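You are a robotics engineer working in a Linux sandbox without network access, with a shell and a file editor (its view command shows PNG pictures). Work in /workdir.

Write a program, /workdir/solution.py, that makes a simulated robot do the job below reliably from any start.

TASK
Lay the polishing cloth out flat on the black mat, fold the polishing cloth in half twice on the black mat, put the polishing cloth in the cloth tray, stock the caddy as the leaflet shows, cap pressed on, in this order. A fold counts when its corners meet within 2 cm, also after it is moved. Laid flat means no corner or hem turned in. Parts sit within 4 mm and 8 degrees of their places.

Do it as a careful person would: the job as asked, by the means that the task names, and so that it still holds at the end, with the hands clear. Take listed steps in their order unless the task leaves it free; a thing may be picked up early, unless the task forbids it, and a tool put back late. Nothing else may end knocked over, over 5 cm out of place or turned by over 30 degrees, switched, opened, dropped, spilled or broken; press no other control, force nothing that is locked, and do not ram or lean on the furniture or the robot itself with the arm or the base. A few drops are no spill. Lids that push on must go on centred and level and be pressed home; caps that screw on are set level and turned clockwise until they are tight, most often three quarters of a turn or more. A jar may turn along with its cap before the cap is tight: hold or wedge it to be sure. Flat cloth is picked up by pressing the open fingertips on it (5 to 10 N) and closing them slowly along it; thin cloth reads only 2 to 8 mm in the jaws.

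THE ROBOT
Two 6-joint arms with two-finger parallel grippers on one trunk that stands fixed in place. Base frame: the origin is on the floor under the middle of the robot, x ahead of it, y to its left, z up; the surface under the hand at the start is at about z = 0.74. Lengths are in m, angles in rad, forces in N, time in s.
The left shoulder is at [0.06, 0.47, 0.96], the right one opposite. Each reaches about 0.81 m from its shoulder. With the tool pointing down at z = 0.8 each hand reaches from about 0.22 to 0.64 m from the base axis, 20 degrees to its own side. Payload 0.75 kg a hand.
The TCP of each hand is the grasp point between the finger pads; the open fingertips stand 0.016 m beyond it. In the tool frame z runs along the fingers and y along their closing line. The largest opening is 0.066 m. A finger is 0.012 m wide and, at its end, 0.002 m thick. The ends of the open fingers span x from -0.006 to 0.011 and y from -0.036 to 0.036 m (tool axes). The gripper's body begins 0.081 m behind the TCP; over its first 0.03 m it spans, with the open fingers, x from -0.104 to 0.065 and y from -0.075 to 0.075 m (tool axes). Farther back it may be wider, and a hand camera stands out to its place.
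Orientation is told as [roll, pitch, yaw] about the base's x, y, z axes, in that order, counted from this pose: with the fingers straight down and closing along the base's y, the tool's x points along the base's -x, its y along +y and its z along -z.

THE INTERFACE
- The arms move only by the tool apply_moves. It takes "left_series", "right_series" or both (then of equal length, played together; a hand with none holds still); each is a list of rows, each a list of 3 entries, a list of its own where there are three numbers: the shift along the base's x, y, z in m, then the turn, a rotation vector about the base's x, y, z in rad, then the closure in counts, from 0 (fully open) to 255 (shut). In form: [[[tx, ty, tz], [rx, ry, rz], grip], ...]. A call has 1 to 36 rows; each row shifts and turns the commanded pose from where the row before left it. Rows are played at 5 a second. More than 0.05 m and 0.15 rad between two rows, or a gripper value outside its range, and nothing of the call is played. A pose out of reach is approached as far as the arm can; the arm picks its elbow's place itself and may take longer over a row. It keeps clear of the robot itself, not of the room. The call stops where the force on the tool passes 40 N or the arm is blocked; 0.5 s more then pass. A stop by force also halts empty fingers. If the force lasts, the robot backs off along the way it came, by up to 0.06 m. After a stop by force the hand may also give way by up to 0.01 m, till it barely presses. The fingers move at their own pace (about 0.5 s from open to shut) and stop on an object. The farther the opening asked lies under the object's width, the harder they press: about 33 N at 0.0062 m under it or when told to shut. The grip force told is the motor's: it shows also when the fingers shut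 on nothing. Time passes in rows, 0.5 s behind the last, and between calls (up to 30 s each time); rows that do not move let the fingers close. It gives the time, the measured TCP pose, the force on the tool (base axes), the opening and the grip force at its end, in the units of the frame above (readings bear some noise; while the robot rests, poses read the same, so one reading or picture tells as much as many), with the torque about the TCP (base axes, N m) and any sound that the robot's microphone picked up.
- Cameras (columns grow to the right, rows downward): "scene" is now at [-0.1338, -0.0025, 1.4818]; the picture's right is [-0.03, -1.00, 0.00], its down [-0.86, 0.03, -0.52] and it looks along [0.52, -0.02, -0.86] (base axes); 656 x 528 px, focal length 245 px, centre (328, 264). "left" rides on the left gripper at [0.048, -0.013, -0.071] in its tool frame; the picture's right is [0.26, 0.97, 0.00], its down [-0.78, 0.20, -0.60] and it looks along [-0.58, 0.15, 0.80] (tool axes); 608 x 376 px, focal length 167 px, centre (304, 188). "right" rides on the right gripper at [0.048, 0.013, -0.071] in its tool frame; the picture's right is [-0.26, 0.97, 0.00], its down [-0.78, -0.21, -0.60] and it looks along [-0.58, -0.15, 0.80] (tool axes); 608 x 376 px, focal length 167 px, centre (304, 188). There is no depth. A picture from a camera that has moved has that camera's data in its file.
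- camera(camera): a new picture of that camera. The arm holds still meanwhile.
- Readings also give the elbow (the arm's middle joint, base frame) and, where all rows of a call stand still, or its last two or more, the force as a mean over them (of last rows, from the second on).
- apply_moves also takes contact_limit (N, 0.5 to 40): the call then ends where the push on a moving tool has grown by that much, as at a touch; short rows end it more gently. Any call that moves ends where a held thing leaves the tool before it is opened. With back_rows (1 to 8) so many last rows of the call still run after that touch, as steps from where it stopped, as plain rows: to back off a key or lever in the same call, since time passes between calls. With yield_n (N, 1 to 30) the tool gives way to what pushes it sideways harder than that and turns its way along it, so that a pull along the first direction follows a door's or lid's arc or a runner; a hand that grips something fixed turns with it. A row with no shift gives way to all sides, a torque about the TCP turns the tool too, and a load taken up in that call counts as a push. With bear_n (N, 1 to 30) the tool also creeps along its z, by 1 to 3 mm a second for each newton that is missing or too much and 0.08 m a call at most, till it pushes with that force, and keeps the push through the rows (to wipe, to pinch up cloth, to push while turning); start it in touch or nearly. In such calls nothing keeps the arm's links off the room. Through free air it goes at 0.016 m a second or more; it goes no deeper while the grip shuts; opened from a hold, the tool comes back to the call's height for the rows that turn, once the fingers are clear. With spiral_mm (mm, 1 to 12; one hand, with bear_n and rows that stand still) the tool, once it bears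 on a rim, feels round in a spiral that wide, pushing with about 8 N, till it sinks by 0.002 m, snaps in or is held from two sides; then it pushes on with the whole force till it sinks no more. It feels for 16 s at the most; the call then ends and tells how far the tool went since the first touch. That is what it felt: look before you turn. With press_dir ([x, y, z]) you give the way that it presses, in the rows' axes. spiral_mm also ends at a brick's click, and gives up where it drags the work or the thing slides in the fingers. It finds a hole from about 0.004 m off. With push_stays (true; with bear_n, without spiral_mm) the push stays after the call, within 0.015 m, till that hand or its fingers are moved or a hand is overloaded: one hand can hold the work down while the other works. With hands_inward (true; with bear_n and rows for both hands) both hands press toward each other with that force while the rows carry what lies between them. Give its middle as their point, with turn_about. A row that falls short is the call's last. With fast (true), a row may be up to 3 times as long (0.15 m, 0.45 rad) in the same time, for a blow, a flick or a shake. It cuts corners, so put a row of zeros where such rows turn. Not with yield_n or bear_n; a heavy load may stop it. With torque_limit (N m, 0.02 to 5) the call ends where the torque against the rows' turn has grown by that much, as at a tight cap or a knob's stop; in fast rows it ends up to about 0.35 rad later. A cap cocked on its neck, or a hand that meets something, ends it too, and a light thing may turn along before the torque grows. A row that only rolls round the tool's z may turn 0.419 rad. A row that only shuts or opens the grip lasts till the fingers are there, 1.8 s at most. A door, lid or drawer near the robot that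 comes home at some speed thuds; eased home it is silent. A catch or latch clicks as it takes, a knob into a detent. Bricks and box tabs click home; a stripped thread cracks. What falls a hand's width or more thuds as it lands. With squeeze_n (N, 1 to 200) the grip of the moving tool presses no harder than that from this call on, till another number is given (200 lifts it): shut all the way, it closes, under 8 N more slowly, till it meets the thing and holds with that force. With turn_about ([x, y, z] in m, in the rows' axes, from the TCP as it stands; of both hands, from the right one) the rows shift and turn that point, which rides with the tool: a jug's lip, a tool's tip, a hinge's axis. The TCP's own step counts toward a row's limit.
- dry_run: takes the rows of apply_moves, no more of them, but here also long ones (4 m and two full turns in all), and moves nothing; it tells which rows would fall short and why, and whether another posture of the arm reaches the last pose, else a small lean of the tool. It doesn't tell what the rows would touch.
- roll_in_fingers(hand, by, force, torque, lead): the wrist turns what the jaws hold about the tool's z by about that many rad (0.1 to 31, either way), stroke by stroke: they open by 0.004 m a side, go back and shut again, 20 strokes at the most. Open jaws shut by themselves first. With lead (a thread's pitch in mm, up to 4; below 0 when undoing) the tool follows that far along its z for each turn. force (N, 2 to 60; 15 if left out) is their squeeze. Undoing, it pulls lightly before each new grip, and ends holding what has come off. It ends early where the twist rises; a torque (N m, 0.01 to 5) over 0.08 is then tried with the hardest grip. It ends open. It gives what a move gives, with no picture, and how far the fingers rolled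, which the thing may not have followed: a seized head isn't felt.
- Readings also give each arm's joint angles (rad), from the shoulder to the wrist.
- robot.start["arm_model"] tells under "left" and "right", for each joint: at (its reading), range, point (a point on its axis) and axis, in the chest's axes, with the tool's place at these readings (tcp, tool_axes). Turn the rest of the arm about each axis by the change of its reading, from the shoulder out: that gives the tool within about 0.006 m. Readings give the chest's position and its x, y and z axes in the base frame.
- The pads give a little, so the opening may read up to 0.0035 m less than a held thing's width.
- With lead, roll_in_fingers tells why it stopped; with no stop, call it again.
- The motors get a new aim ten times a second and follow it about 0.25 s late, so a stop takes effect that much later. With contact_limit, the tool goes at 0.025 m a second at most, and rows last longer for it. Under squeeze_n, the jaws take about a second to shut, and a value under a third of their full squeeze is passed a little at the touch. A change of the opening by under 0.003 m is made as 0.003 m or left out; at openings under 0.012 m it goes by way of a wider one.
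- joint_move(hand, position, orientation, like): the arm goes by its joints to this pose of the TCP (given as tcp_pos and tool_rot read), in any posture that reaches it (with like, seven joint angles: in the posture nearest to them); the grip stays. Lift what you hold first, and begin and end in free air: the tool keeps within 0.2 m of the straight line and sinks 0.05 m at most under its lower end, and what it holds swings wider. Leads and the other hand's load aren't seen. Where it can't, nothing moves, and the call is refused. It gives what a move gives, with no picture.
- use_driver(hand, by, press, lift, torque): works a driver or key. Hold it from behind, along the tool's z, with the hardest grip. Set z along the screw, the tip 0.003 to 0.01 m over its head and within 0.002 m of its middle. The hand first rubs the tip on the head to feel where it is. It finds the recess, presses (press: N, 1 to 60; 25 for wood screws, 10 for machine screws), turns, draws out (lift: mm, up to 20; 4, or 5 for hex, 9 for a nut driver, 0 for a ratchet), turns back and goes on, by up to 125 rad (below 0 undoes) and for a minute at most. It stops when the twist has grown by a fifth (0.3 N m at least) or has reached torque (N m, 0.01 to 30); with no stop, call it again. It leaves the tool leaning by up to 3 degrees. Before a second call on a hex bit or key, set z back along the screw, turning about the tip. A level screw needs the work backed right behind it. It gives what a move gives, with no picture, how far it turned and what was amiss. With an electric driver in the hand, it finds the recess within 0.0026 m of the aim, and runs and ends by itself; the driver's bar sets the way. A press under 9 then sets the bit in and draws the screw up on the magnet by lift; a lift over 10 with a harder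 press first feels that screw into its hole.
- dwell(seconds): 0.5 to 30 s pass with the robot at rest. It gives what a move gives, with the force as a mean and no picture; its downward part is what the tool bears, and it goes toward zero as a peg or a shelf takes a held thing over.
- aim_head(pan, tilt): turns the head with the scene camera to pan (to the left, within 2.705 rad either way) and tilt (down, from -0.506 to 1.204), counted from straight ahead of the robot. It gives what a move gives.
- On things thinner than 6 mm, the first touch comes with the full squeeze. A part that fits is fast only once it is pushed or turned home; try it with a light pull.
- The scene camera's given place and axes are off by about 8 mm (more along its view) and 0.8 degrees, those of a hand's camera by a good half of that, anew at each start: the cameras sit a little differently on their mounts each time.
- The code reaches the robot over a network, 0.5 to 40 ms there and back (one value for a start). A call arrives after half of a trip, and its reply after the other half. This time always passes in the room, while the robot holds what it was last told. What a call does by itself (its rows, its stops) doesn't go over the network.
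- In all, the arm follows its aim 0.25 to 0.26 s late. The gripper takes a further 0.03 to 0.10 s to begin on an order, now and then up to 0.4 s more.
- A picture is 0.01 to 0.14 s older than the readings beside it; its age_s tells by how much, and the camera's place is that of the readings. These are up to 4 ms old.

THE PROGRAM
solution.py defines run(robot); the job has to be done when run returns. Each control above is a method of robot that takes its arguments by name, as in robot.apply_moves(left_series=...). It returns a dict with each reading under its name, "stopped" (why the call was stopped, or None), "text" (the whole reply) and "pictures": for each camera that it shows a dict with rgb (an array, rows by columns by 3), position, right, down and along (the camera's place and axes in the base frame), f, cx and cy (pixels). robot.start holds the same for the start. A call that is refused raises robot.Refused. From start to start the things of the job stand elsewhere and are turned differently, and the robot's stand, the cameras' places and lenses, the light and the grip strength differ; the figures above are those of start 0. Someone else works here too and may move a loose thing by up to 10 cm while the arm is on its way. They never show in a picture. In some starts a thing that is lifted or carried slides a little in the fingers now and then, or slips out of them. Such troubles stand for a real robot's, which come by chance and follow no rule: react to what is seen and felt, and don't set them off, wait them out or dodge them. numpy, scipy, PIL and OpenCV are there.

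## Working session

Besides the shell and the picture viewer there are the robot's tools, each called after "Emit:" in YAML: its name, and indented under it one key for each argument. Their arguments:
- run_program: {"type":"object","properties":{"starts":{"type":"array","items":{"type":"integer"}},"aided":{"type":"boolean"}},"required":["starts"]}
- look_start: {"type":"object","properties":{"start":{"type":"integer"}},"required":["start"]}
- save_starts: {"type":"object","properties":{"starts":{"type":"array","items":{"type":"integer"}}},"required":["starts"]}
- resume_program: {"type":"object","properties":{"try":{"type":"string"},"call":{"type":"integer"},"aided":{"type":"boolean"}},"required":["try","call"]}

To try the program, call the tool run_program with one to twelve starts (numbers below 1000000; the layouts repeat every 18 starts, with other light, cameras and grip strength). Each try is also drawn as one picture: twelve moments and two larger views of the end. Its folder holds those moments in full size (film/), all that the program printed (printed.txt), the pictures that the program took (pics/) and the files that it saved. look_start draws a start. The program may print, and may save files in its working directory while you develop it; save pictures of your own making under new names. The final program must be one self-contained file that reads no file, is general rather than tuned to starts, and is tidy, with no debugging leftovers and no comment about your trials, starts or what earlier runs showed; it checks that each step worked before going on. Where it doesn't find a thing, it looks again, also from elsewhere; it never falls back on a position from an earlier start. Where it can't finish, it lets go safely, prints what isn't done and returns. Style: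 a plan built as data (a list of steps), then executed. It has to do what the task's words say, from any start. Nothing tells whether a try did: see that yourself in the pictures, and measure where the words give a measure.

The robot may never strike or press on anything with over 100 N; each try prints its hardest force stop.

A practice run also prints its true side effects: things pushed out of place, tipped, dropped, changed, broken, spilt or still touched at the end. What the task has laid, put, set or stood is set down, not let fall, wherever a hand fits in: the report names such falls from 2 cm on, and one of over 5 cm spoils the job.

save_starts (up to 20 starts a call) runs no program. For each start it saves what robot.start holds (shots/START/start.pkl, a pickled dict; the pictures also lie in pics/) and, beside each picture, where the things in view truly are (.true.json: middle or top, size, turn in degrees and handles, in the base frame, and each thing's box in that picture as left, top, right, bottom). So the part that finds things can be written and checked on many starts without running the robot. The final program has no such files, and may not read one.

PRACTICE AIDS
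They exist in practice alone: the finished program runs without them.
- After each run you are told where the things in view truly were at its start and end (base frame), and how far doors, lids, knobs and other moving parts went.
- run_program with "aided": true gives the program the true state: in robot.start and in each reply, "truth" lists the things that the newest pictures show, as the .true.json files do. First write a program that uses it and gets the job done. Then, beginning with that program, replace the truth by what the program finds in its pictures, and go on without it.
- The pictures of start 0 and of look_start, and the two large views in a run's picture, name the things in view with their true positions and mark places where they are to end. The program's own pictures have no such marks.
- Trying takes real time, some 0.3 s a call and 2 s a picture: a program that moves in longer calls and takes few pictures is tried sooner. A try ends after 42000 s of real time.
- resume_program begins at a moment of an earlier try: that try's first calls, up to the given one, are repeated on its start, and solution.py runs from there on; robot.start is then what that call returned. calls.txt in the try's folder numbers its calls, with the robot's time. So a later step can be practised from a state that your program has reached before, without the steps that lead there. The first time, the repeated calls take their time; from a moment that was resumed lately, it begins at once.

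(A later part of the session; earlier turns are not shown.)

```bash
cd /workdir; cat dev/src/00_base.py dev/src/10_arm.py
```

```text
"""Fold the polishing cloth, put it in its tray and stock the cleaning caddy."""
import itertools
from dataclasses import dataclass

import cv2
import numpy as np
from scipy import ndimage
from scipy.optimize import least_squares
from scipy.spatial.transform import Rotation

TABLE = 0.74
MAT_TOP = TABLE + 0.002
MAT_SIDE = 0.42
UP = np.array([0.0, 0.0, 1.0])
HANDS = ("left", "right")


class Failed(Exception):
    """A step that did not work."""


# ---------------------------------------------------------------- geometry

def rot_z(a):
    c, s = np.cos(a), np.sin(a)
    return np.array([[c, -s, 0.0], [s, c, 0.0], [0.0, 0.0, 1.0]])


def rot_y(a):
    c, s = np.cos(a), np.sin(a)
    return np.array([[c, 0.0, s], [0.0, 1.0, 0.0], [-s, 0.0, c]])


def turn(vector):
    return cv2.Rodrigues(np.asarray(vector, float))[0]


def turn_vector(matrix):
    return Rotation.from_matrix(matrix).as_rotvec()


def unit(v):
    v = np.asarray(v, float)
    return v / max(np.linalg.norm(v), 1e-12)


def wrap(a):
    return (a + np.pi) % (2 * np.pi) - np.pi


def bearing(v):
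    return np.arctan2(v[1], v[0])


def heading(a):
    return np.array([np.cos(a), np.sin(a), 0.0])


def quarters(yaw):
    """The four ways of a square turned by `yaw`: back, right, ahead, left."""
    return np.array([heading(yaw + k * np.pi / 2) for k in (2, 3, 0, 1)])


def at_height(p, z):
    return np.array([p[0], p[1], z])


def apart(a, b):
    """Level distance of two places."""
    return float(np.hypot(a[0] - b[0], a[1] - b[1]))


FINGERS_DOWN = np.diag([-1.0, 1.0, -1.0])


def tool_axes(yaw, lean=0.0):
    """Fingers closing level, across the way `yaw`, and leaning that way by `lean`."""
    return rot_z(yaw) @ rot_y(-lean) @ FINGERS_DOWN


# ---------------------------------------------------------------- arms

UPPER_ARM = np.array([0.05955, 0.0, 0.3])
FOREARM = 0.3
HAND_LENGTH = 0.1997
JOINT_LOW = np.array([-3.0, -1.75, 0.36, -3.0, -1.75, -2.98])
JOINT_HIGH = np.array([3.0, 1.19, 3.04, 3.0, 2.12, 2.98])
JOINT_PLAY = np.array([2.0, 8.5, 6.0, 1.0, 2.0, 3.5]) * 1e-3
JOINT_STIFFNESS = np.array([90.0, 205.0, 265.0, 45.0, 105.0, 20.0])
ARM_ERROR_SPREAD = np.r_[[0.008] * 3, [0.006] * 2, 0.015, 0.008, 0.008, [0.04] * 3,
                         [0.006] * 3, [0.006] * 3]
NO_ERROR = np.zeros(len(ARM_ERROR_SPREAD))
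OPENING = 0.066
FINGERTIP = np.array([0.0035, 0.0, 0.016])
# The hand as balls in the tool's frame: x, y, z, radius. A finger's y counts from its pad.
FINGER_BALLS = np.array([[0.003, 0.001, 0.011, 0.005], [0.003, 0.004, -0.002, 0.007],
                         [0.002, 0.008, -0.020, 0.011], [0.0, 0.013, -0.042, 0.018],
                         [0.0, 0.016, -0.066, 0.022]])
HAND_BALLS = np.array([[0.0, 0.048, -0.100, 0.030], [0.0, -0.048, -0.100, 0.030],
                       [0.0, 0.0, -0.105, 0.038], [0.052, 0.0, -0.078, 0.022],
                       [-0.050, 0.0, -0.135, 0.030], [-0.095, 0.012, -0.125, 0.032],
                       [-0.095, -0.012, -0.125, 0.032], [0.0, 0.0, -0.150, 0.040]])


def read_axes(angles):
    return Rotation.from_euler("xyz", angles).as_matrix() @ FINGERS_DOWN


def picture_axes(picture):
    u, _, v = np.linalg.svd(np.stack([picture["right"], picture["down"], picture["along"]], 1))
    return u @ v


class Arm:
    """Kinematics of one arm. `error` holds the shoulder's shift and tilt, the joints'
    offsets and the shift and turn of the camera's mount."""

    def __init__(self, name, start):
        self.name = name
        self.side = 1 if name == "left" else -1
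        self.shoulder = np.add(start["chest position"], start["arm_model"][name]["point"][1])
        self.error = NO_ERROR
        self.lead = np.zeros(6)
        self.push = np.zeros(6)
        self.grip = 0
        self.read(start)
        picture = start["pictures"][name]
        place, axes = self.forward(self.joints, NO_ERROR)
        self.mount = axes.T @ (picture["position"] - place), axes.T @ picture_axes(picture)

    def read(self, reply):
        q, s = reply[self.name + "_joint angles"], -self.side
        self.joints = self.refine(np.array([s * q[0], q[1], q[3], s * q[4], q[5], s * q[6]]),
                                  reply[self.name + "_tcp_pos"],
                                  read_axes(reply[self.name + "_tool_rot"]))
        self.width = reply[self.name + "_width"]
        self.force = np.array(reply[self.name + "_contact_force"])

    def refine(self, joints, place, axes):
        """Coarse joint readings, sharpened by the pose read with them."""
        def miss(q):
            p, r = self.forward(q, NO_ERROR)
            return np.r_[p - place, 0.2 * turn_vector(r @ axes.T)]
        now = miss(joints)
        slope = np.stack([(miss(joints + d) - now) / 1e-5 for d in 1e-5 * np.eye(6)], 1)
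        return joints - np.linalg.solve(slope.T @ slope + 1e-3 * np.eye(6), slope.T @ now)

    def chain(self, joints, error=None):
        """Elbow, wrist and the tool's axes."""
        e = self.error if error is None else error
        q = joints + e[5:11]
        waist = turn([e[3], e[4], 0.0]) @ rot_z(q[0])
        elbow = self.shoulder + e[:3] + waist @ rot_y(q[1]) @ UPPER_ARM
        forearm = waist @ rot_y(q[1] + q[2])
        axes = forearm @ rot_z(q[3]) @ rot_y(q[4]) @ rot_z(q[5])
        return elbow, elbow + FOREARM * forearm[:, 2], axes

    def forward(self, joints, error=None):
        _, wrist, axes = self.chain(joints, error)
        return wrist + HAND_LENGTH * axes[:, 2], axes

    def camera_pose(self, joints, error=None):
        e = self.error if error is None else error
        place, axes = self.forward(joints, e)
        return place + axes @ (self.mount[0] + e[11:14]), axes @ turn(e[14:17]) @ self.mount[1]

    def inverse(self, place, axes, near=None):
        """Joint readings for a true pose, the wrist unrolled or else nearest to `near`."""
        e = self.error
        base = turn([e[3], e[4], 0.0])
        wrist = base.T @ (place - HAND_LENGTH * axes[:, 2] - self.shoulder - e[:3])
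        upper, span = np.linalg.norm(UPPER_ARM), np.linalg.norm(wrist)
        cosine = (span ** 2 - upper ** 2 - FOREARM ** 2) / (2 * upper * FOREARM)
        if abs(cosine) >= 1:
            return None
        bend, crook = np.arccos(cosine), np.arctan2(UPPER_ARM[0], UPPER_ARM[2])
        waist = bearing(wrist)
        lift = (np.arctan2(np.hypot(wrist[0], wrist[1]), wrist[2]) - crook
                - np.arctan2(FOREARM * np.sin(bend), upper + FOREARM * cosine))
        m = (base @ rot_z(waist) @ rot_y(lift + bend + crook)).T @ axes
        roll, pitch = np.arctan2(m[1, 2], m[0, 2]), np.arccos(np.clip(m[2, 2], -1, 1))
        options = []
        for r, p in ((roll, pitch), (wrap(roll + np.pi), -pitch)):
            rest = (rot_z(r) @ rot_y(p)).T @ m
            options.append(np.array([waist, lift, bend + crook, r, p, bearing(rest[:, 0])]) - e[5:11])
        best = min(options, key=lambda q: abs(q[3] - (0.0 if near is None else near[3])))
        return best if (best > JOINT_LOW).all() and (best < JOINT_HIGH).all() else None

    @property
    def pose(self):
        return self.forward(self.joints)

    @property
    def place(self):
        return self.pose[0]

    @property
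    def tip(self):
        place, axes = self.pose
        return place + axes @ FINGERTIP

    def give(self, force, offset):
        """How far the soft joints give when the tool's point `offset` pushes with `force`."""
        poses = [self.forward(self.joints + d) for d in np.r_[np.zeros((1, 6)), 1e-5 * np.eye(6)]]
        points = np.array([place + axes @ offset for place, axes in poses])
        return (points[1:] - points[0]) @ force / 1e-5 / JOINT_STIFFNESS

    def balls(self, joints, width):
        """Middles and radii of balls that fill the fingers, the hand and the forearm."""
        elbow, wrist, axes = self.chain(joints)
        finger = FINGER_BALLS + [0.0, width / 2, 0.0, 0.0]
        hand = np.r_[finger, finger * [1, -1, 1, 1], HAND_BALLS]
        middles = wrist + (hand[:, :3] + [0.0, 0.0, HAND_LENGTH]) @ axes.T
        return np.r_[middles, np.linspace(wrist, elbow, 6)], np.r_[hand[:, 3], [0.05] * 6]

    def outward(self, place):
        return bearing(np.asarray(place)[:2] - self.shoulder[:2])

    def strain(self, pose):
        """Grows as a pose nears full stretch, a straight wrist or a joint's end."""
        q = self.inverse(*pose)
        if q is None or q[2] < 0.42:
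            return np.inf
        return (4 * max(0.0, 0.75 - q[2]) + 4 * max(0.0, 0.4 - q[4]) + 0.2 * abs(q[3])
                + max(0.0, abs(q[5]) - 2.2))

    def within_reach(self, point, axes, offset=FINGERTIP):
        """The pose with the tool's point `offset` at `point`, leaning outward if it has to."""
        hinge = np.cross(heading(self.outward(point)), UP)
        for elbow, lean in itertools.product((0.55, 0.4), np.arange(0.0, 1.0, 0.03)):
            leaning = turn(lean * hinge) @ axes
            joints = self.inverse(point - leaning @ offset, leaning)
            if joints is not None and joints[2] > elbow:
                return point - leaning @ offset, leaning
        raise Failed(f"a place is out of the {self.name} arm's reach")


def gap_between(a, b):
    """The least gap of two sets of balls."""
    return float((np.linalg.norm(a[0][:, None] - b[0], axis=2) - a[1][:, None] - b[1]).min())


def closure(width):
    return int(round(np.clip(255 * (1 - width / OPENING), 0, 255)))


def blend(a, b, share):
    return a[0] + share * (b[0] - a[0]), turn(share * turn_vector(b[1] @ a[1].T)) @ a[1]


def steps_between(a, b, pace):
    """Rows needed from one pose to the next at `pace` metres a row."""
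    spin = np.linalg.norm(turn_vector(b[1] @ a[1].T))
    return max(np.linalg.norm(b[0] - a[0]) / pace, spin / min(0.11, 6 * pace))


class Rig:
    """The robot, moved in true poses."""

    def __init__(self, robot):
        self.robot = robot
        self.arms = {name: Arm(name, robot.start) for name in HANDS}
        self.left, self.right = self.arms["left"], self.arms["right"]
        self.scene_error = np.zeros(6)

    def call(self, control, **arguments):
        try:
            reply = getattr(self.robot, control)(**arguments)
        except self.robot.Refused as refusal:
            raise Failed(f"the robot refused a move ({refusal})") from None
        for arm in self.arms.values():
            arm.read(reply)
            if reply["stopped"]:
                arm.push, arm.lead = np.zeros(6), np.zeros(6)
        return reply

    def rows(self, arm, path):
        """Rows along a joint path, led by the joints' friction."""
        rows, before = [], arm.joints
        aim = arm.forward(before + arm.lead, NO_ERROR)
        for joints in path:
            arm.lead = np.clip(arm.lead + 8 * (joints - before), -JOINT_PLAY, JOINT_PLAY)
            place, axes = arm.forward(joints + arm.lead, NO_ERROR)
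            shift, spin = place - aim[0], turn_vector(axes @ aim[1].T)
            share = min(1.0, 0.0495 / (np.linalg.norm(shift) + 1e-9),
                        0.148 / (np.linalg.norm(spin) + 1e-9))
            rows.append([(share * shift).tolist(), (share * spin).tolist(), arm.grip])
            aim, before = (aim[0] + share * shift, turn(share * spin) @ aim[1]), joints
        return rows

    def play(self, paths, **options):
        """Runs joint paths of equal length; tells why they were stopped, if they were."""
        series = {arm.name + "_series": self.rows(arm, path) for arm, path in paths.items()}
        for first in range(0, len(next(iter(series.values()))), 36):
            part = {name: rows[first:first + 36] for name, rows in series.items()}
            stopped = self.call("apply_moves", **part, **options)["stopped"]
            if stopped:
                return stopped
        return None

    def follow(self, routes, pace=0.025, **options):
        """Straight lines through each arm's poses, the arms keeping in step."""
        poses = {arm: [arm.pose] + list(route) for arm, route in routes.items()}
        paths = {arm: [arm.joints] for arm in routes}
        for leg in range(len(next(iter(routes.values())))):
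            count = max(steps_between(p[leg], p[leg + 1], pace) for p in poses.values())
            count = max(1, int(np.ceil(count - 0.05)))
            for (arm, p), k in itertools.product(poses.items(), range(1, count + 1)):
                joints = arm.inverse(*blend(p[leg], p[leg + 1], k / count), near=paths[arm][-1])
                if joints is None and k == count:
                    raise Failed(f"a place is out of the {arm.name} arm's reach")
                paths[arm].append(paths[arm][-1] if joints is None else joints)
        return self.play({arm: path[1:] for arm, path in paths.items()}, **options)

    def settle(self, goals, within=0.001, tries=4):
        """Corrects what the soft joints have left undone."""
        for _ in range(tries):
            off = {arm: [goal] for arm, goal in goals.items()
                   if steps_between(arm.pose, goal, within) > 1}
            if not off or self.follow(off):
                break

    def swing(self, goals, pace=0.04):
        """Goes by the joints, through free air."""
        ends = {arm: arm.inverse(*goal) for arm, goal in goals.items()}
        if any(end is None for end in ends.values()):
            raise Failed("a place is out of reach")
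        plain = {arm: end for arm, end in ends.items() if min(arm.joints[4], end[4]) > 0.12}
        count = 1
        for arm, end in plain.items():
            poses = [arm.forward(q) for q in np.linspace(arm.joints, end, 9)]
            longest = max(steps_between(a, b, pace) for a, b in zip(poses, poses[1:]))
            count = max(count, int(np.ceil(8 * longest)))
        if plain and self.play({arm: np.linspace(arm.joints, end, count + 1)[1:] for arm, end in plain.items()}):
            raise Failed("a hand was stopped on its way")
        for arm, end in ends.items():
            if arm not in plain or np.abs(arm.joints - end).max() > 0.3:
                self.take_posture(arm, end)

    def take_posture(self, arm, joints):
        place, axes = arm.forward(joints, NO_ERROR)
        q, s, before = joints.tolist(), -arm.side, arm.joints
        self.call("joint_move", hand=arm.name, position=place.tolist(),
                  orientation=Rotation.from_matrix(axes @ FINGERS_DOWN).as_euler("xyz").tolist(),
                  like=[s * q[0], q[1], 0.0, q[2], s * q[3], q[4], s * q[5]])
        arm.lead = JOINT_PLAY * np.sign(joints - before)
        if np.linalg.norm(arm.place - arm.forward(joints)[0]) > 0.04:
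            raise Failed(f"the {arm.name} arm did not arrive")

    def stand(self, closures, **options):
        """Rows that only work the fingers."""
        series = {}
        for arm, values in closures.items():
            series[arm.name + "_series"] = [[[0, 0, 0], [0, 0, 0], int(v)] for v in values]
            arm.grip = int(values[-1])
        return self.call("apply_moves", **series, **options)

    def bear(self, forces, offset=FINGERTIP):
        """Aims the joints so far beyond where they are that the tools push straight, without drift."""
        series = {}
        for arm, force in forces.items():
            push = arm.give(force, offset)
            old, new = (arm.forward(arm.joints + q, NO_ERROR) for q in (arm.push, push))
            count = int(np.ceil(steps_between(old, new, 0.006))) + 1
            row = [((new[0] - old[0]) / count).tolist(), (turn_vector(new[1] @ old[1].T) / count).tolist(), arm.grip]
            series[arm], arm.push = [row] * count, push
        length = max(map(len, series.values())) + 2
        return self.call("apply_moves", **{
            arm.name + "_series": rows + [[[0, 0, 0], [0, 0, 0], arm.grip]] * (length - len(rows))
            for arm, rows in series.items()})["stopped"]

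    def press(self, arms, force, offset=FINGERTIP):
        """Comes down from just above a surface till each tool bears on it with about `force`."""
        asked = dict.fromkeys(arms, 0.0)
        missing = dict.fromkeys(arms, force + 2.0)
        for _ in range(6):
            asked = {arm: asked[arm] + missing[arm] for arm in missing}
            if self.bear({arm: -value * UP for arm, value in asked.items()}, offset):
                raise Failed("a hand struck something")
            missing = {arm: force - arm.force[2] for arm in asked if abs(force - arm.force[2]) > 0.2 * force}
            if not missing:
                break

    def ease(self, arms):
        self.bear({arm: np.zeros(3) for arm in arms})

    def nudge(self, shifts, closures=None, rows=2):
        """Shifts the commanded poses, whatever the hands touch, while the fingers go to `closures`."""
        series = {}
        for arm, shift in shifts.items():
            last = arm.grip if closures is None else closures
            grips, arm.grip = np.linspace(arm.grip, last, rows + 1)[1:], last
            series[arm.name + "_series"] = [[(shift / rows).tolist(), [0, 0, 0], int(g)] for g in grips]
        return self.call("apply_moves", **series)["stopped"]

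    def open_to(self, arms, width):
        self.stand({arm: [closure(width)] * 2 for arm in arms})

    def look(self, arm=None):
        """A picture from a hand's camera, or else from the head's."""
        name = arm.name if arm else "scene"
        picture = self.robot.camera(camera=name)["pictures"][name]
        return View(self, arm, picture)
```

```bash
cd /workdir; cat dev/src/20_calib.py dev/src/25_survey.py dev/src/30_see.py
```

```text
# ---------------------------------------------------------------- cameras

class View:
    """A picture with the true place of its camera."""

    def __init__(self, rig, arm, picture):
        self.rig, self.arm = rig, arm
        self.rgb = np.asarray(picture["rgb"])
        self.f, self.centre = picture["f"], np.array([picture["cx"], picture["cy"]]) - 0.5
        self.given = np.asarray(picture["position"], float), picture_axes(picture)
        if arm:
            axes = self.given[1] @ arm.mount[1].T
            self.joints = arm.refine(arm.joints, self.given[0] - axes @ arm.mount[0], axes)
            self.width = arm.width
        self.place, self.axes = self.pose()

    def pose(self, error=None):
        if self.arm:
            return self.arm.camera_pose(self.joints, error)
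        e = self.rig.scene_error if error is None else error
        return self.given[0] + e[:3], turn(e[3:]) @ self.given[1]

    def pixels(self, points):
        c = (np.asarray(points) - self.place) @ self.axes
        return self.centre + self.f * c[..., :2] / np.maximum(c[..., 2:], 1e-3)

    def rays(self, pixels):
        c = (np.asarray(pixels, float) - self.centre) / self.f
        return np.concatenate([c, np.ones_like(c[..., :1])], -1) @ self.axes.T

    def on_level(self, pixels, z):
        d = self.rays(pixels)
        return self.place + d * (z - self.place[2]) / np.minimum(d[..., 2:], -1e-3)

    def shows(self, pixels, margin=2):
        size = np.array(self.rgb.shape[1::-1])
        return ((pixels >= margin) & (pixels < size - 1 - margin)).all(-1)


def sample(image, pixels):
    return ndimage.map_coordinates(image, [pixels[..., 1], pixels[..., 0]], order=1, mode="nearest")


def edge_points(channel, strength, blur=1.0):
    """Places of steepest rise, finer than a pixel, with the way of the rise."""
    smooth = cv2.GaussianBlur(channel.astype(np.float32), (0, 0), blur)
    slope = np.dstack([cv2.Sobel(smooth, cv2.CV_32F, 1, 0), cv2.Sobel(smooth, cv2.CV_32F, 0, 1)]) / 8
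    size = np.linalg.norm(slope, axis=2)
    v, u = np.nonzero(size[4:-4, 4:-4] > strength)
    v, u = v + 4, u + 4
    points, normals, peak = np.c_[u, v].astype(float), slope[v, u] / size[v, u, None], size[v, u]
    before, after = sample(size, points - normals), sample(size, points + normals)
    points += normals * (0.5 * (before - after) / np.minimum(before - 2 * peak + after, -1e-6))[:, None]
    keep = (peak > before) & (peak >= after)
    return points[keep], normals[keep]


def colours_at(rgb, pixels):
    smooth = cv2.GaussianBlur(rgb.astype(np.float32), (0, 0), 0.8)
    return np.stack([sample(smooth[..., k], pixels) for k in range(3)], -1)


def is_green(c):
    return (c[..., 1] > 1.22 * c[..., 0]) & (c[..., 1] > 1.15 * c[..., 2])


def table_outline(view, hidden=None):
    """Where the green top ends: pixels, the way into the green, and whether it meets the mat."""
    rgb = view.rgb.astype(np.float32)
    points, normals = edge_points(rgb[..., 1] - rgb[..., 0], 3.0)
    inner, outer = colours_at(rgb, points + 3 * normals), colours_at(rgb, points - 3 * normals)
    keep = is_green(inner) & (outer[:, 1] < 1.15 * outer[:, 0])
    if hidden is not None:
        keep &= sample(hidden.astype(np.float32), points) < 0.5
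    dark = (outer.max(1) < 0.95 * inner[:, 1]) & (outer[:, 2] > 0.72 * outer[:, 0])
    return points[keep], normals[keep], dark[keep]


class Room:
    """The mat and the table's edges: x, y, yaw of the mat; near, far, right, left, yaw of the top."""

    def __init__(self, numbers):
        self.numbers = np.array(numbers, float)
        x, y, self.mat_yaw, self.near, self.far, self.right, self.left, yaw = self.numbers
        self.mat = np.array([x, y, MAT_TOP])
        square = np.array([[-1, -1, 0], [1, -1, 0], [1, 1, 0], [-1, 1, 0]]) * MAT_SIDE / 2
        self.mat_corners = self.mat + square @ rot_z(self.mat_yaw).T
        self.top_corners = np.array([[self.near, self.right, TABLE], [self.near, self.left, TABLE],
                                     [self.far, self.left, TABLE], [self.far, self.right, TABLE]]) @ rot_z(yaw).T

    def edges(self):
        rings = self.mat_corners, self.top_corners
        return np.concatenate(rings), np.concatenate([np.roll(r, -1, 0) for r in rings])

    def mat_margin(self, points):
        """How far inside the mat's edge the points lie."""
        local = (np.asarray(points)[..., :2] - self.mat[:2]) @ rot_z(self.mat_yaw)[:2, :2]
        return MAT_SIDE / 2 - np.abs(local).max(-1)


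def edge_planes(room, pose):
    """The room's edges as the camera sees them: both ends, and the plane through them."""
    a, b = ((ends - pose[0]) @ pose[1] for ends in room.edges())
    planes = np.cross(a, b)
    return a, b, planes / np.hypot(planes[:, 0], planes[:, 1])[:, None]


def match_edges(view, outline, room, pose, gate):
    """Pairs outline points with the room's edges: their rays, the edges' numbers, their weights."""
    points, normals, dark = outline
    rays = np.c_[points - view.centre, np.full(len(points), view.f)]
    a, b, planes = edge_planes(room, pose)
    fits = ((rays @ np.cross(planes, a).T > 0) & (rays @ np.cross(b, planes).T > 0)
            & (normals @ planes[:, :2].T > 0.95))
    fits[:, :4] &= dark[:, None]
    miss = np.where(fits, np.abs(rays @ planes.T), np.inf)
    keep = miss.min(1) < gate
    edge, miss = miss.argmin(1)[keep], miss.min(1)[keep]
    crowd = np.maximum(np.bincount(edge, minlength=8)[edge] / 40, 1)
    return rays[keep], edge, 1 / np.sqrt(crowd * (1 + (3 * miss / gate) ** 2))


def rough_room(view):
    """First idea of the mat and the table from the head's picture."""
    points, normals, dark = table_outline(view)
    places = view.on_level(points, TABLE)
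    ways = view.on_level(points + normals, TABLE) - places
    ways /= np.linalg.norm(ways, axis=1, keepdims=True)

    def line(axis, sign, chosen):
        values = places[chosen & (sign * ways[:, axis] > 0.8) & (np.abs(places).max(1) < 1.5), axis]
        if len(values) < 20:
            raise Failed("the table's edges are not in view")
        return values[np.argmax([(np.abs(values - v) < 0.012).sum() for v in values])]

    every = np.ones(len(points), bool)
    near, right, left = line(0, 1, places[:, 0] < 0.4), line(1, 1, ~dark), line(1, -1, places[:, 1] > 0.3)
    far = line(0, -1, every & (places[:, 0] > 0.8))
    rim = dark & (places[:, 0] > near + 0.012) & (places[:, 1] > right + 0.03) & (places[:, 1] < left - 0.03)
    best = None
    for yaw in np.radians(np.arange(-44, 46, 2)):
        local, local_ways = places[rim] @ rot_z(yaw), ways[rim] @ rot_z(yaw)
        middle, votes = np.zeros(3), 0
        for axis in (0, 1):
            along = np.abs(local_ways[:, axis]) > 0.9
            guesses = local[along, axis] - np.sign(local_ways[along, axis]) * MAT_SIDE / 2
            if len(guesses):
                support = (np.abs(guesses[:, None] - guesses) < 0.005).sum(1)
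                middle[axis], votes = guesses[support.argmax()], votes + support.max()
        if best is None or votes > best[0]:
            best = votes, rot_z(yaw) @ middle, yaw
    if best[0] < 80:
        raise Failed("the mat is not in view")
    return Room([best[1][0], best[1][1], best[2], near, far, right, left, 0.0])


def adjust(rig, room, views, outlines, gates):
    """Fits the cameras' and arms' errors and the room to the edges in all the pictures."""
    spans = {None: slice(8, 14), rig.left: slice(14, 31), rig.right: slice(31, 48)}
    state = np.r_[room.numbers, rig.scene_error, rig.left.error, rig.right.error]
    prior = np.r_[room.numbers, np.zeros(40)]
    spread = np.r_[[0.05] * 8, [0.008] * 3, [0.014] * 3, ARM_ERROR_SPREAD, ARM_ERROR_SPREAD]
    for gate in gates:
        normal, pull = np.diag(spread ** -2.0), (prior - state) / spread ** 2
        found = {}
        for view, outline in zip(views, outlines):
            span = spans[view.arm]
            rays, edge, weight = match_edges(view, outline, Room(state[:8]), view.pose(state[span]), gate)
            weight = weight * min(1.0, 4 / gate)

            def miss(s):
                return weight * np.einsum("ij,ij->i", rays, edge_planes(Room(s[:8]), view.pose(s[span]))[2][edge])

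            now, free = miss(state), np.r_[0:8, span]
            slope = np.stack([(miss(state + d) - now) / 1e-6 for d in 1e-6 * np.eye(48)[free]], 1)
            normal[np.ix_(free, free)] += slope.T @ slope
            pull[free] -= slope.T @ now
            found.setdefault(view.arm, []).append(len(edge) / max(len(outline[0]), 1))
        state = state + np.linalg.solve(normal, pull)
    rig.scene_error, rig.left.error, rig.right.error = (state[span] for span in spans.values())
    for view in views:
        view.place, view.axes = view.pose()
    return Room(state[:8]), {arm: float(np.mean(shares)) for arm, shares in found.items()}


def finger_shadow(views):
    """Pixels that are dark in all of a hand's pictures."""
    brightest = np.max([cv2.blur(view.rgb[..., 1], (3, 3)) for view in views], 0)
    return cv2.dilate((brightest < 0.45 * np.percentile(brightest, 75)).astype(np.uint8), np.ones((7, 7))) > 0


# ---------------------------------------------------------------- the job's state

# For the left hand, mirrored for the right: x, y, z, yaw from outward, lean, spin.
SURVEY_POSES = (
    (0.36, 0.16, 0.98, -0.1, -0.25, 0.0),
    (0.33, 0.15, 0.93, -0.2, 0.35, 1.0),
    (0.44, 0.13, 0.93, 0.5, 0.10, 2.1),
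    (0.53, 0.17, 0.95, -0.7, 0.30, 0.6),
    (0.55, 0.30, 0.94, 0.1, 0.00, -0.9),
    (0.47, 0.20, 0.92, -0.1, 0.45, -2.1),
    (0.38, 0.33, 0.95, -0.8, 0.20, -0.3),
    (0.30, 0.22, 0.96, 0.6, 0.15, -0.7),
)


class Job:
    """The rig and what is known of the room and the things."""

    def __init__(self, robot):
        self.rig = Rig(robot)
        self.room = None

    def rest_pose(self, arm):
        return np.array([0.2, arm.side * 0.44, 1.03]), tool_axes(-arm.side * 0.2)

    def park(self, *arms):
        """Lifts the hands and takes them out of the head's view of the table."""
        arms = arms or self.rig.arms.values()
        away = [arm for arm in arms if np.linalg.norm(arm.place - self.rest_pose(arm)[0]) > 0.04]
        low = {arm: [arm.within_reach(at_height(arm.tip, 0.9), arm.pose[1])]
               for arm in away if arm.tip[2] < 0.88}
        if low:
            self.rig.follow(low, 0.035)
        if away:
            self.rig.swing({arm: self.rest_pose(arm) for arm in away})

    def overview(self):
        self.park()
        return self.rig.look()


def survey(job):
    """Calibrates cameras and arms on the edges of the mat and the table."""
    rig = job.rig
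    rig.call("aim_head", pan=0.0, tilt=0.95)
    scene = job.overview()
    room = rough_room(scene)
    room, _ = adjust(rig, room, [scene], [table_outline(scene)], (10, 6, 4))
    taken = {arm: [] for arm in rig.arms.values()}
    for x, y, z, yaw, lean, spin in SURVEY_POSES:
        goals = {}
        for arm in taken:
            place = np.array([x, arm.side * y, z])
            axes = tool_axes(arm.outward(place) + arm.side * yaw, lean) @ rot_z(arm.side * spin)
            goals[arm] = place, axes
        rig.swing(goals)
        rig.call("dwell", seconds=0.5)
        for arm, views in taken.items():
            views.append(rig.look(arm))
    views, outlines = [scene], [table_outline(scene)]
    for own in taken.values():
        hidden = finger_shadow(own)
        views += own
        outlines += [table_outline(view, hidden) for view in own]
    job.room, shares = adjust(rig, room, views, outlines, (30, 25, 20, 14, 10, 6, 4, 3, 2, 2, 1.5))
    if min(shares.values()) < 0.25:
        raise Failed("the pictures of the mat and the table do not agree")


# ---------------------------------------------------------------- seeing the things

TRAY_SIDE = 0.22
TRAY_FLOOR = TABLE + 0.004
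TRAY_RIM = TABLE + 0.024


class Plan:
    """A picture redrawn as seen from above, on one level."""

    def __init__(self, view, z, low, high, step=0.001):
        self.low, self.step, self.z = np.asarray(low, float)[:2], step, z
        xs, ys = (np.arange(low[k], high[k], step) for k in (0, 1))
        self.places = np.dstack(np.meshgrid(xs, ys, [z], indexing="ij"))
        pixels = view.pixels(self.places).astype(np.float32)
        self.seen = view.shows(pixels) & ((self.places - view.place) @ view.axes[:, 2] > 0.01)
        self.rgb = cv2.remap(view.rgb, pixels, None, cv2.INTER_CUBIC).astype(np.float32)
        self.rgb[~self.seen] = 0

    def outline(self, mask):
        contours, _ = cv2.findContours(mask.astype(np.uint8), cv2.RETR_EXTERNAL, cv2.CHAIN_APPROX_NONE)
        contour = max(contours, key=cv2.contourArea)[:, 0, ::-1]
        return np.c_[self.low + self.step * contour, np.full(len(contour), self.z)]

    def at(self, image, points):
        cells = (np.asarray(points)[..., :2] - self.low) / self.step
        return ndimage.map_coordinates(image.astype(np.float32), np.moveaxis(cells, -1, 0), order=1)


def table_plan(view, room, z, step=0.001):
    return Plan(view, z, (room.near - 0.01, room.right), (room.far - 0.12, room.left + 0.08), step)


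def blobs(mask, least):
    """The mask's connected parts of at least `least` pixels, largest first."""
    count, labels, stats, _ = cv2.connectedComponentsWithStats(mask.astype(np.uint8))
    order = sorted(range(1, count), key=lambda k: -stats[k, 4])
    return [labels == k for k in order if stats[k, 4] >= least]


def is_yellow(c):
    r, g, b = c[..., 0], c[..., 1], c[..., 2]
    return (g > 0.64 * r) & (g < 1.08 * r) & (b < 0.47 * g) & (r > 40)


def is_white(c):
    return (c[..., 2] > 0.55 * c[..., 0]) & (c[..., 1] < 1.08 * c[..., 0]) & (c[..., 1] > 0.78 * c[..., 0]) & (c[..., 1] > 95)


def box_around(points):
    """The least rectangle round level points: middle, yaw of its first side, and sides."""
    (x, y), sides, angle = cv2.minAreaRect((points[:, :2] * 1000).astype(np.float32))
    return np.array([x / 1000, y / 1000, points[0, 2]]), np.radians(angle), np.array(sides) / 1000


@dataclass
class Tip:
    """A corner of the cloth's outline, the ways of its two edges, and how unlike a hem's corner it is."""
    place: np.ndarray
    ways: list
    doubt: float
    blunt: float


class Cloth:
    """The cloth's outline from above. Its corners run near left, near right, far right, far left."""

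    def __init__(self, view, room, z=MAT_TOP + 0.001):
        self.plan = plan = table_plan(view, room, z)
        parts = blobs(is_yellow(plan.rgb), 4000)
        if not parts:
            raise Failed("the cloth is not in view")
        tint = np.minimum(plan.rgb[..., 0], plan.rgb[..., 1]) - plan.rgb[..., 2]
        rim = cv2.dilate(parts[0].astype(np.uint8), np.ones((5, 5))) > 0
        core = cv2.erode(parts[0].astype(np.uint8), np.ones((7, 7))) > 0
        self.mask = ndimage.binary_fill_holes(blobs(core | rim & (tint > 0.48 * np.median(tint[parts[0]])), 1)[0])
        self.outline = plan.outline(self.mask)
        self.area = self.mask.sum() * plan.step ** 2
        self.middle = plan.places[self.mask].mean(0)
        self.centre, yaw, sides = box_around(self.outline)
        quarter = int(np.round(yaw / (np.pi / 2)))
        self.yaw, self.sides = yaw - quarter * np.pi / 2, np.roll(sides, quarter)
        self.ahead, self.leftward = heading(self.yaw), heading(self.yaw + np.pi / 2)
        self.depth = ndimage.distance_transform_edt(self.mask) * plan.step
        if self.area < OPEN_AREA:
            self.yaw = room.mat_yaw
        diagonals = quarters(self.yaw) + np.roll(quarters(self.yaw), 1, 0)
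        self.corners = np.array([self.outline[np.argmax(self.outline @ d)] + 0.001 * d for d in diagonals])

    @property
    def is_flat(self):
        """All four corners are out, and no hem is turned in."""
        edges = np.roll(self.corners, -1, 0) - self.corners
        lengths = np.linalg.norm(edges, axis=1)
        inside = np.abs(np.cross(self.outline[:, None] - self.corners, edges)[..., 2] / lengths).min(1)
        square = [tip.place for tip in self.tips() if tip.doubt < 1.6]
        return (lengths.min() > 0.285 and self.area > 0.086 and inside.max() < 0.016
                and all(any(apart(corner, place) < 0.01 for place in square) for corner in self.corners))

    def tips(self):
        """Points of the outline that look like a corner of the hem."""
        smooth = ndimage.gaussian_filter1d(self.outline, 1.5, axis=0, mode="wrap")
        run = np.r_[0.0, np.cumsum(np.linalg.norm(np.diff(smooth, axis=0), axis=1))]
        ring = np.stack([np.interp(np.arange(0.0, run[-1], 0.001), run, c) for c in smooth.T], 1)
        back, on = np.roll(ring, 24, 0) - ring, np.roll(ring, -24, 0) - ring
        sense = np.sign(np.cross(ring, np.roll(ring, -1, 0))[:, 2].sum())
        angles = np.arctan2(sense * np.cross(on, back)[:, 2], (on * back).sum(1)) % (2 * np.pi)
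        tips = []
        for k in np.nonzero((angles == ndimage.minimum_filter1d(angles, 41, mode="wrap")) & (angles < 2.25))[0]:
            legs = [ring[(k + side * np.arange(7, 38)) % len(ring)] for side in (-1, 1)]
            ways = [unit(leg[-8:].mean(0) - leg[:8].mean(0)) for leg in legs]
            bent = sum(np.std(np.cross(leg, way)[:, 2]) for leg, way in zip(legs, ways))
            doubt = abs(np.arccos(np.clip(ways[0] @ ways[1], -1, 1)) - np.pi / 2) / 0.35 + bent / 0.002
            steps = np.linalg.lstsq(np.c_[ways[0], -ways[1]], legs[1].mean(0) - legs[0].mean(0), rcond=None)[0]
            blunt = np.linalg.norm(ring - legs[0].mean(0) - steps[0] * ways[0], axis=1).min()
            tips.append(Tip(ring[k] - 0.002 * unit(ways[0] + ways[1]), ways, doubt, blunt))
        return tips

    def free_mat(self, room, beyond=0.0):
        """For each place of the plan, how far it is from the mat's edge and from other things."""
        plan = self.plan
        inside = room.mat_margin(plan.places) > 0
        bare = inside & ~ndimage.binary_dilation(self.mask, iterations=5)
        bright = plan.rgb.max(-1)
        things = ndimage.binary_opening(bare & (bright > 1.9 * np.percentile(bright[bare], 30)), iterations=3)
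        things |= ndimage.binary_opening(~inside & ~self.mask & is_white(plan.rgb), iterations=3)
        return ndimage.distance_transform_edt((room.mat_margin(plan.places) > -beyond) & ~things) * plan.step

    def rim(self, start, way):
        """Where a line from a point in the cloth leaves it."""
        line = start + np.arange(0.0, 0.45, 0.001)[:, None] * way
        return line[np.nonzero(self.plan.at(self.mask, line) > 0.5)[0].max(initial=0)]




def find_tray(view, room):
    """The tray's middle on its floor, and its yaw."""
    plan = Plan(view, TRAY_RIM, (room.near - 0.01, room.right + 0.01), (0.7, room.mat[1]), 0.002)
    white = ndimage.binary_fill_holes(ndimage.binary_closing(is_white(plan.rgb), iterations=2))
    for part in blobs(cv2.morphologyEx(white.astype(np.uint8), cv2.MORPH_OPEN, np.ones((21, 21))), 8000):
        middle, yaw, sides = box_around(plan.outline(part))
        if np.abs(sides - TRAY_SIDE).max() < 0.03:
            return at_height(middle, TRAY_FLOOR), (yaw + np.pi / 4) % (np.pi / 2) - np.pi / 4
    raise Failed("the tray is not in view")
```

```bash
cd /workdir; cat dev/src/40_cloth.py; cat dev/dbg.py dev/xh.py dev/build.py
```

```text
# ---------------------------------------------------------------- handling the cloth

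CLOTH_SIDE = 0.30
CLOTH_IN_JAWS = 0.0009
PINCH_OPENING = 0.048
PINCH_FORCE = [8.0]
DRAG_REACH = 0.69
STROKE_REACH = 0.71
FRONT = 0.29
OPEN_AREA = 0.07


@dataclass
class Hold:
    """A pinch: its place, the tool's yaw and lean, and what it costs the arm."""
    arm: Arm
    point: np.ndarray
    yaw: float
    lean: float
    cost: float = 0.0

    def pose(self, height=0.0):
        axes = tool_axes(self.yaw, self.lean)
        return self.point + height * UP - axes @ FINGERTIP, axes

    def balls(self):
        return self.arm.balls(self.arm.inverse(*self.pose()), PINCH_OPENING)


def surface_under(room, point):
    return at_height(point, MAT_TOP if room.mat_margin(point) > -0.02 else TABLE)


def holds_at(arm, point, across, twist=0.0):
    """The ways to pinch at a point with the jaws closing about along `across`, best first."""
    holds = []
    for side, off, lean in itertools.product((-1, 1), np.unique([-twist, -twist / 2, 0.0, twist / 2, twist]),
                                             np.arange(-0.7, 0.75, 0.1)):
        hold = Hold(arm, point, bearing(across) + side * np.pi / 2 + off, lean)
        hold.cost = (max(arm.strain(hold.pose(h)) for h in (0.0, 0.03)) + 2 * abs(lean) + 2 * abs(off)
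                     + 0.1 * abs(wrap(hold.yaw - arm.outward(point))))
        if np.isfinite(hold.cost):
            holds.append(hold)
    return sorted(holds, key=lambda hold: hold.cost)


def hold_pair(lefts, rights):
    """The best two pinches that keep the hands apart, with their cost."""
    shapes = {id(hold): hold.balls() for hold in lefts[:40] + rights[:40]}
    for pair in sorted(itertools.product(lefts[:40], rights[:40]), key=lambda p: p[0].cost + p[1].cost):
        if gap_between(*(shapes[id(hold)] for hold in pair)) > 0.02:
            return list(pair), pair[0].cost + pair[1].cost
    return None, np.inf


def pinch(rig, holds, opening=PINCH_OPENING):
    """Presses the open fingertips on the cloth and gathers it between them."""
    for attempt in range(3):
        empty = [hold for hold in holds if attempt == 0 or hold.arm.width < CLOTH_IN_JAWS]
        for hold in empty:
            hold.arm.grip = closure(opening + 0.006 * attempt)
        if attempt == 0:
            rig.swing({h.arm: h.arm.within_reach(h.point + 0.09 * UP, h.pose()[1]) for h in holds})
        else:
            rig.follow({h.arm: [h.pose(0.025)] for h in empty}, 0.008)
        low = {hold.arm: hold.pose(0.007) for hold in empty}
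        rig.follow({arm: [pose] for arm, pose in low.items()}, 0.018)
        rig.settle(low, 0.001, 3)
        rig.press(low, PINCH_FORCE[0] + 2 * attempt)
        rig.nudge({arm: 0 * UP for arm in low}, 255, rows=7)
        rig.ease(low)
        note('pinch', *[f'{h.arm.name[0]} w{h.arm.width * 1e3:.1f}' for h in empty])
        if all(hold.arm.width > CLOTH_IN_JAWS for hold in holds):
            return
    rig.open_to([hold.arm for hold in holds], opening)
    raise Failed("the fingers did not pick the cloth up")


def carry(rig, routes, pace=0.018):
    """Takes the fingertips through their places and axes; the cloth must stay in the jaws."""
    for station in zip(*routes.values()):
        goals = {arm: [arm.within_reach(*pose)] for arm, pose in zip(routes, station)}
        for _ in range(3):
            stopped = rig.follow(goals, pace)
            if any(arm.width < CLOTH_IN_JAWS / 2 for arm in routes):
                raise Failed("the cloth slipped out of the fingers")
            if not stopped:
                break
            if "left the tool" not in stopped:
                raise Failed("a hand struck something")


def spread(rig, outward):
    """Lets go with the fingertips on the mat, so that they smooth the pinch out."""
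    rig.press(outward, 5.0)
    rig.nudge({arm: way * PINCH_OPENING / 2 for arm, way in outward.items()}, closure(PINCH_OPENING), rows=5)
    rig.ease(outward)


def tauten(rig, most):
    """Parts the hands till the cloth between them is taut; gives their span."""
    span = apart(rig.left.tip, rig.right.tip)
    while span < most:
        line = unit(at_height(rig.left.tip - rig.right.tip, 0.0))
        carry(rig, {arm: [(arm.tip + arm.side * 0.004 * line, arm.pose[1])] for arm in rig.arms.values()})
        before, span = span, apart(rig.left.tip, rig.right.tip)
        if span < before + 0.003 or (rig.right.force - rig.left.force) @ line > 2 * 6.0:
            break
    note('span', round(span, 3))
    return span


def hang_and_lay(rig, holds, turned, end, way, length):
    """Lifts the cloth till it hangs free, turns it, and draws it down along `way` till the middle
    of the hands is at `end`. Two hands keep it taut."""
    top = MAT_TOP + length + 0.04 + max(0.0, end[2] - MAT_TOP - 0.012)
    start = at_height(end - (length + 0.025) * way, top)
    middle = at_height(np.mean([hold.point for hold in holds], 0), top)
    spokes = [at_height(hold.point - middle, 0.0) for hold in holds]

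    def go(stations, pace):
        carry(rig, {hold.arm: [(point + rot_z(angle) @ spoke, tool_axes(hold.yaw + angle, hold.lean))
                               for point, angle in stations] for hold, spoke in zip(holds, spokes)}, pace)

    go([(middle, 0.0)], 0.02)
    if len(holds) == 2:
        span = tauten(rig, apart(*spokes) + 0.006)
        spokes = [span / 2 * unit(spoke) for spoke in spokes]
    shares = np.linspace(0, 1, 2 + int(abs(turned) / 0.3))[1:]
    go([(middle + share * (start - middle), share * turned) for share in shares], 0.02)
    rig.call("dwell", seconds=0.5); peek(rig)
    low = end - 0.008 * way + 0.014 * UP
    go([(point, turned) for point in np.linspace(start - 0.02 * UP, low, 3)] + [(end, turned)], 0.015)


def best_place(cloth, room, yaw):
    """Where on the mat the open cloth has most room."""
    free = cloth.free_mat(room)
    side = np.linspace(-1, 1, 31)
    border = np.r_[[(a, b, 0) for a in side for b in (-1, 1)], [(a, b, 0) for a in (-1, 1) for b in side]]
    border = border @ rot_z(yaw).T * CLOTH_SIDE / 2
    steps = np.arange(-0.06, 0.061, 0.005)
    places = room.mat + np.array([(x, y, 0.0) for x in steps for y in steps])
    clear = cloth.plan.at(free, places[:, None] + border).min(1)
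    liked = room.mat + [-0.03, 0.0, 0.0]
    return places[np.argmax(np.minimum(clear, 0.03) - 0.1 * np.linalg.norm(places - liked, axis=1))]


def drag(job, cloth, goal):
    """Draws the cloth by its leading hem, raised so that it clears the mat's edge."""
    rig, room = job.rig, job.room
    way = max(quarters(room.mat_yaw), key=lambda n: n @ (goal - cloth.middle))
    normal = max(quarters(cloth.yaw), key=lambda n: n @ way)
    point = surface_under(room, cloth.rim(cloth.middle, way) - 0.02 * normal)
    length = (goal - point) @ way + (0.0 if cloth.area > OPEN_AREA else CLOTH_SIDE / 2)
    options = []
    for arm in rig.arms.values():
        steps = [s for s in np.linspace(0, max(length, 0.05), 41) if apart(point + s * way, arm.shoulder) < DRAG_REACH]
        for hold in holds_at(arm, point, np.cross(UP, normal), 0.3)[:1] if steps else ():
            options.append((max(steps) - 0.02 * hold.cost, max(steps), hold))
    if not options:
        raise Failed("the cloth is out of reach")
    _, length, hold = max(options, key=lambda option: option[0])
    pinch(rig, [hold], 0.045)
    axes = tool_axes(hold.yaw)
    carry(rig, {hold.arm: [(at_height(point + share * length * way, MAT_TOP + height), axes)
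                           for share, height in ((0.15, RAISE[0]), (0.7, RAISE[0]), (1.0, 0.01))]}, 0.02)
    spread(rig, {hold.arm: 0 * UP})
RAISE = [0.03]


def stroke_routes(lines):
    """Each hand's poses along its line, or None where they are out of reach or the hands would meet."""
    if any(apart(point, arm.shoulder) > STROKE_REACH for arm, line in lines.items() for point in line):
        return None
    for yaws in itertools.product((0.0, 1.3, -1.3), repeat=2):
        if any(yaw and min(point[0] for point in line) < FRONT for yaw, line in zip(yaws, lines.values())):
            continue
        try:
            routes = {arm: [arm.within_reach(point, tool_axes(yaw)) for point in line]
                      for yaw, (arm, line) in zip(yaws, lines.items())}
        except Failed:
            continue
        shapes = [[arm.balls(arm.inverse(*pose), 0.0) for pose in route] for arm, route in routes.items()]
        if min(gap_between(a, b) for a, b in zip(*shapes)) > 0.02:
            return routes
    return None


def corner_strokes(job, cloth, goal):
    """Strokes that take the two corners that lag most toward their places round `goal`."""
    rig, room = job.rig, job.room
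    normals = quarters(room.mat_yaw)
    wanted = goal + (normals + np.roll(normals, 1, 0)) * CLOTH_SIDE / 2
    lags = [(wanted - cloth.corners)[[k, (k + 1) % 4]].mean(0) @ normals[k] for k in range(4)]
    partly_off = room.mat_margin(cloth.corners[[0, 3]]).min() < -0.02 and lags[1] > 0.03
    usable = cloth.plan.places[(cloth.depth > 0.011) & (cloth.free_mat(room, 0.02) > 0.028)]
    for k in [1] if partly_off else np.argsort(lags)[::-1][:2]:
        ends = [k, (k + 1) % 4]
        if not len(usable):
            break
        starts = np.array([at_height(usable[np.linalg.norm(usable - c, axis=1).argmin()], MAT_TOP)
                           for c in cloth.corners[ends]])
        offsets = (starts - at_height_all(cloth.corners[ends], MAT_TOP))
        if np.linalg.norm(offsets, axis=1).max() > 0.08:
            continue
        goals = wanted[ends] + offsets @ rot_z(room.mat_yaw - cloth.yaw).T
        if partly_off:
            goals += min(0.0, (starts[0] - goals[0]) @ normals[2]) * normals[2]
        for share, arms in itertools.product(np.arange(1.0, 0.19, -0.05), itertools.permutations(rig.arms.values())):
            routes = stroke_routes({arm: np.linspace(a, a + share * (b - a), 4) for arm, a, b in zip(arms, starts, goals)})
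            if routes:
                note('edge', k, mm(lags), 'share %.2f' % share, mm(np.linalg.norm(offsets, axis=1)))
                return routes
    return None
def at_height_all(p, z): return np.c_[p[:, :2], np.full(len(p), z)]


def stroke(rig, routes):
    """Presses the shut fingertips on the cloth and slides it with them."""
    for arm in routes:
        arm.grip = closure(0.004)
    rig.swing({arm: arm.within_reach(place + axes @ FINGERTIP + 0.08 * UP, axes)
               for arm, ((place, axes), *_) in routes.items()})
    low = {arm: (route[0][0] + 0.008 * UP, route[0][1]) for arm, route in routes.items()}
    rig.follow({arm: [pose] for arm, pose in low.items()}, 0.018)
    rig.settle(low, 0.0015, 2)
    rig.press(routes, 5.0)
    heights = {arm: (arm.place - route[0][0])[2] * UP for arm, route in routes.items()}
    stopped = rig.follow({arm: [(place + heights[arm], axes) for place, axes in route[1:]]
                          for arm, route in routes.items()}, 0.012, bear_n=3, press_dir=[0, 0, -1])
    note('stroke', mm([d[2] for d in heights.values()]), [(a.name[0], mm(a.place - r[-1][0])) for a, r in routes.items()])
    for arm in routes:
        arm.push = np.zeros(6)
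    rig.nudge(dict.fromkeys(routes, 0.025 * UP))
    if stopped:
        raise Failed("a hand struck something")


def lay_flat(job):
    for attempt in range(MAXTRY[0]):
        cloth = Cloth(job.overview(), job.room)
        goal = best_place(cloth, job.room, job.room.mat_yaw)
        on_mat = cloth.plan.at(cloth.free_mat(job.room), cloth.outline).min() > 0.006
        report(job, cloth, on_mat)
        if cloth.is_flat and on_mat and apart(cloth.centre, goal) < 0.02:
            return cloth
        try:
            if routes := corner_strokes(job, cloth, goal):
                stroke(job.rig, routes)
            else:
                drag(job, cloth, goal)
        except Failed as trouble:
            print("Laying the cloth out again:", trouble)
            let_cloth_go(job)
    raise Failed("the cloth does not lie flat")
MAXTRY = [8]


def let_cloth_go(job):
    """Lowers whatever cloth is in the jaws to the mat, and opens them."""
    rig = job.rig
    holding = [arm for arm in rig.arms.values() if arm.grip == 255 and arm.width > CLOTH_IN_JAWS / 2]
    if holding:
        rig.follow({arm: [arm.within_reach(at_height(arm.tip + [0.05, 0, 0], MAT_TOP + 0.025), arm.pose[1])]
                    for arm in holding}, 0.02)
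    rig.open_to(rig.arms.values(), PINCH_OPENING)


def middle_holds(rig, cloth, inset, attitudes):
    """Pinches at both ends of the cloth's middle line; `attitudes` gives each hand's yaw and lean."""
    near_left, near_right, far_right, far_left = cloth.corners
    sides = (near_left + far_left) / 2, (near_right + far_right) / 2
    line = unit(sides[0] - sides[1])
    return [Hold(arm, at_height(cloth.rim(side - 0.03 * arm.side * line, arm.side * line), MAT_TOP)
                 - inset * arm.side * line - 0.004 * np.cross(line, UP), bearing(line) - np.pi / 2 + yaw, lean)
            for arm, side, (yaw, lean) in zip(rig.arms.values(), sides, attitudes)]


def halves(rig, hold, inset):
    """How far the hem reaches from the shut fingers, toward the robot and away from it."""
    view, tip, lengths = rig.look(hold.arm), hold.arm.tip, []
    for way in (-1, 1):
        corner = tip + [way * 0.128, hold.arm.side * inset, 0.0]
        plan = Plan(view, MAT_TOP + 0.0015, corner - 0.06, corner + 0.06)
        parts = blobs(is_yellow(plan.rgb), 500)
        if not parts:
            return None
        outline = plan.outline(parts[0])
        lengths.append(way * (outline[np.argmax(outline @ [way, hold.arm.side, 0.0])] - tip)[0])
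    return lengths


def fold(job, cloth, inset, attitudes, end, way):
    """Both hands take the cloth's middle line up and lay the hanging halves down on each other."""
    rig = job.rig
    holds = middle_holds(rig, cloth, inset, attitudes)
    pinch(rig, holds)
    measure(job, holds, inset)
    turned = wrap(bearing(way) + np.pi / 2 - bearing(holds[0].point - holds[1].point))
    turned = (turned + np.pi / 4) % np.pi - np.pi / 4
    hang_and_lay(rig, holds, turned, at_height(end, MAT_TOP + 0.012), way, CLOTH_SIDE / 2 - PINCH_OPENING / 2)
    rig.open_to(rig.arms.values(), 0.03)


def fold_once(job, cloth):
    _, right, ahead, _ = quarters(job.room.mat_yaw)
    end = np.array([job.room.mat[0] - 0.02, min(cloth.centre[1] - 0.07, -0.14), 0.0])
    fold(job, cloth, 0.022, ((-np.pi / 2, 0.35), (-np.pi / 2, 0.2)), end, right)


def fold_again(job, cloth):
    _, _, ahead, _ = quarters(job.room.mat_yaw)
    fold(job, cloth, 0.018, ((-np.pi / 2, 0.6), (np.pi / 2, 0.6)), cloth.centre + 0.04 * ahead, ahead)
import pickle, time, os
np.set_printoptions(precision=4, suppress=True, linewidth=170)
TRUTH = {}
NCALL = [0]
def note_truth(r):
    for t in r.get('truth') or []:
        TRUTH[t['name'] + ('*' if 'top' in t else '')] = t
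class Spy:
    def __init__(self, robot):
        self.robot, self.start, self.Refused = robot, robot.start, robot.Refused
        note_truth(robot.start)
    def __getattr__(self, name):
        def f(**kw):
            r = getattr(self.robot, name)(**kw)
            NCALL[0] += 1
            note_truth(r)
            if r.get('stopped'): print('   [call %d stopped: %s]' % (NCALL[0], str(r['stopped'])[:150]))
            return r
        return f
def mine(job, p):
    m = TRUTH['black mat*']['top']
    return job.room.mat + (np.asarray(p) - m) @ rot_z(job.room.mat_yaw).T
def cloth_truth(job, tag=''):
    t = TRUTH['polishing cloth']
    c = mine(job, t['own_corners'])
    print(tag, 'call', NCALL[0], 'open', t['lies_open'], 'top', t['top_z'], 'corners', np.round(c, 3).tolist(), 'clock %.0f' % (time.time() - T0))
    return c
def save_state(job):
    r = job.rig
    d = {k: v for k, v in vars(job).items() if k not in ('rig', 'room')}
    pickle.dump((job.room.numbers, r.scene_error, {h: (a.error, a.mount, a.lead, a.grip) for h, a in r.arms.items()}, TRUTH, NCALL[0]), open('state%d.pkl' % NCALL[0], 'wb'))
def load_state(robot, path):
    room, se, arms, tr, NCALL[0] = pickle.load(open(path, 'rb'))
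    TRUTH.update(tr)
    rb = Spy(robot)
    st = dict(pickle.load(open('/workdir/shots/0/start.pkl', 'rb')))
    real = rb.start
    rb.start = st
    job = Job(rb)
    job.room, job.rig.scene_error = Room(room), se
    for h, a in job.rig.arms.items():
        a.error, a.mount, a.lead, a.grip = arms[h]
        if 'left_width' in real: a.read(real)
    job.rig.call('dwell', seconds=0.5)
    return job
T0 = time.time()
def run(robot):
    import traceback
    try: main(robot)
    except Exception as e:
        print('ERR', repr(e), [f'{f.name}:{f.lineno}' for f in traceback.extract_tb(e.__traceback__)][1:])
def mm(v): return (np.asarray(v) * 1e3).round().astype(int).tolist()
def note(*a): print(' ', *a)
PEEK = [False]
def peek(rig):
    if PEEK[0]:
        rig.look(); print('   corners', [mm(np.array(c) - [0, 0, .742]) for c in TRUTH['polishing cloth']['own_corners']])
def variant():
    for i in range(100):
        try:
            os.close(os.open('/workdir/v/lock%d' % i, os.O_CREAT | os.O_EXCL)); return i
        except FileExistsError: pass
def tip_pose(tip, axes): return tip - axes @ FINGERTIP, axes
import sys,glob
src=''.join(open(f).read() for f in sorted(glob.glob('/workdir/dev/src/*.py')))
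open('/workdir/dev/lib.py','w').write(src)
if len(sys.argv)>1:
    extra=''.join('\n\n'+open('/workdir/dev/'+a).read() for a in sys.argv[1:] if a!='final')
    open('/workdir/solution.py','w').write(src.rstrip('\n')+'\n'+extra)
```

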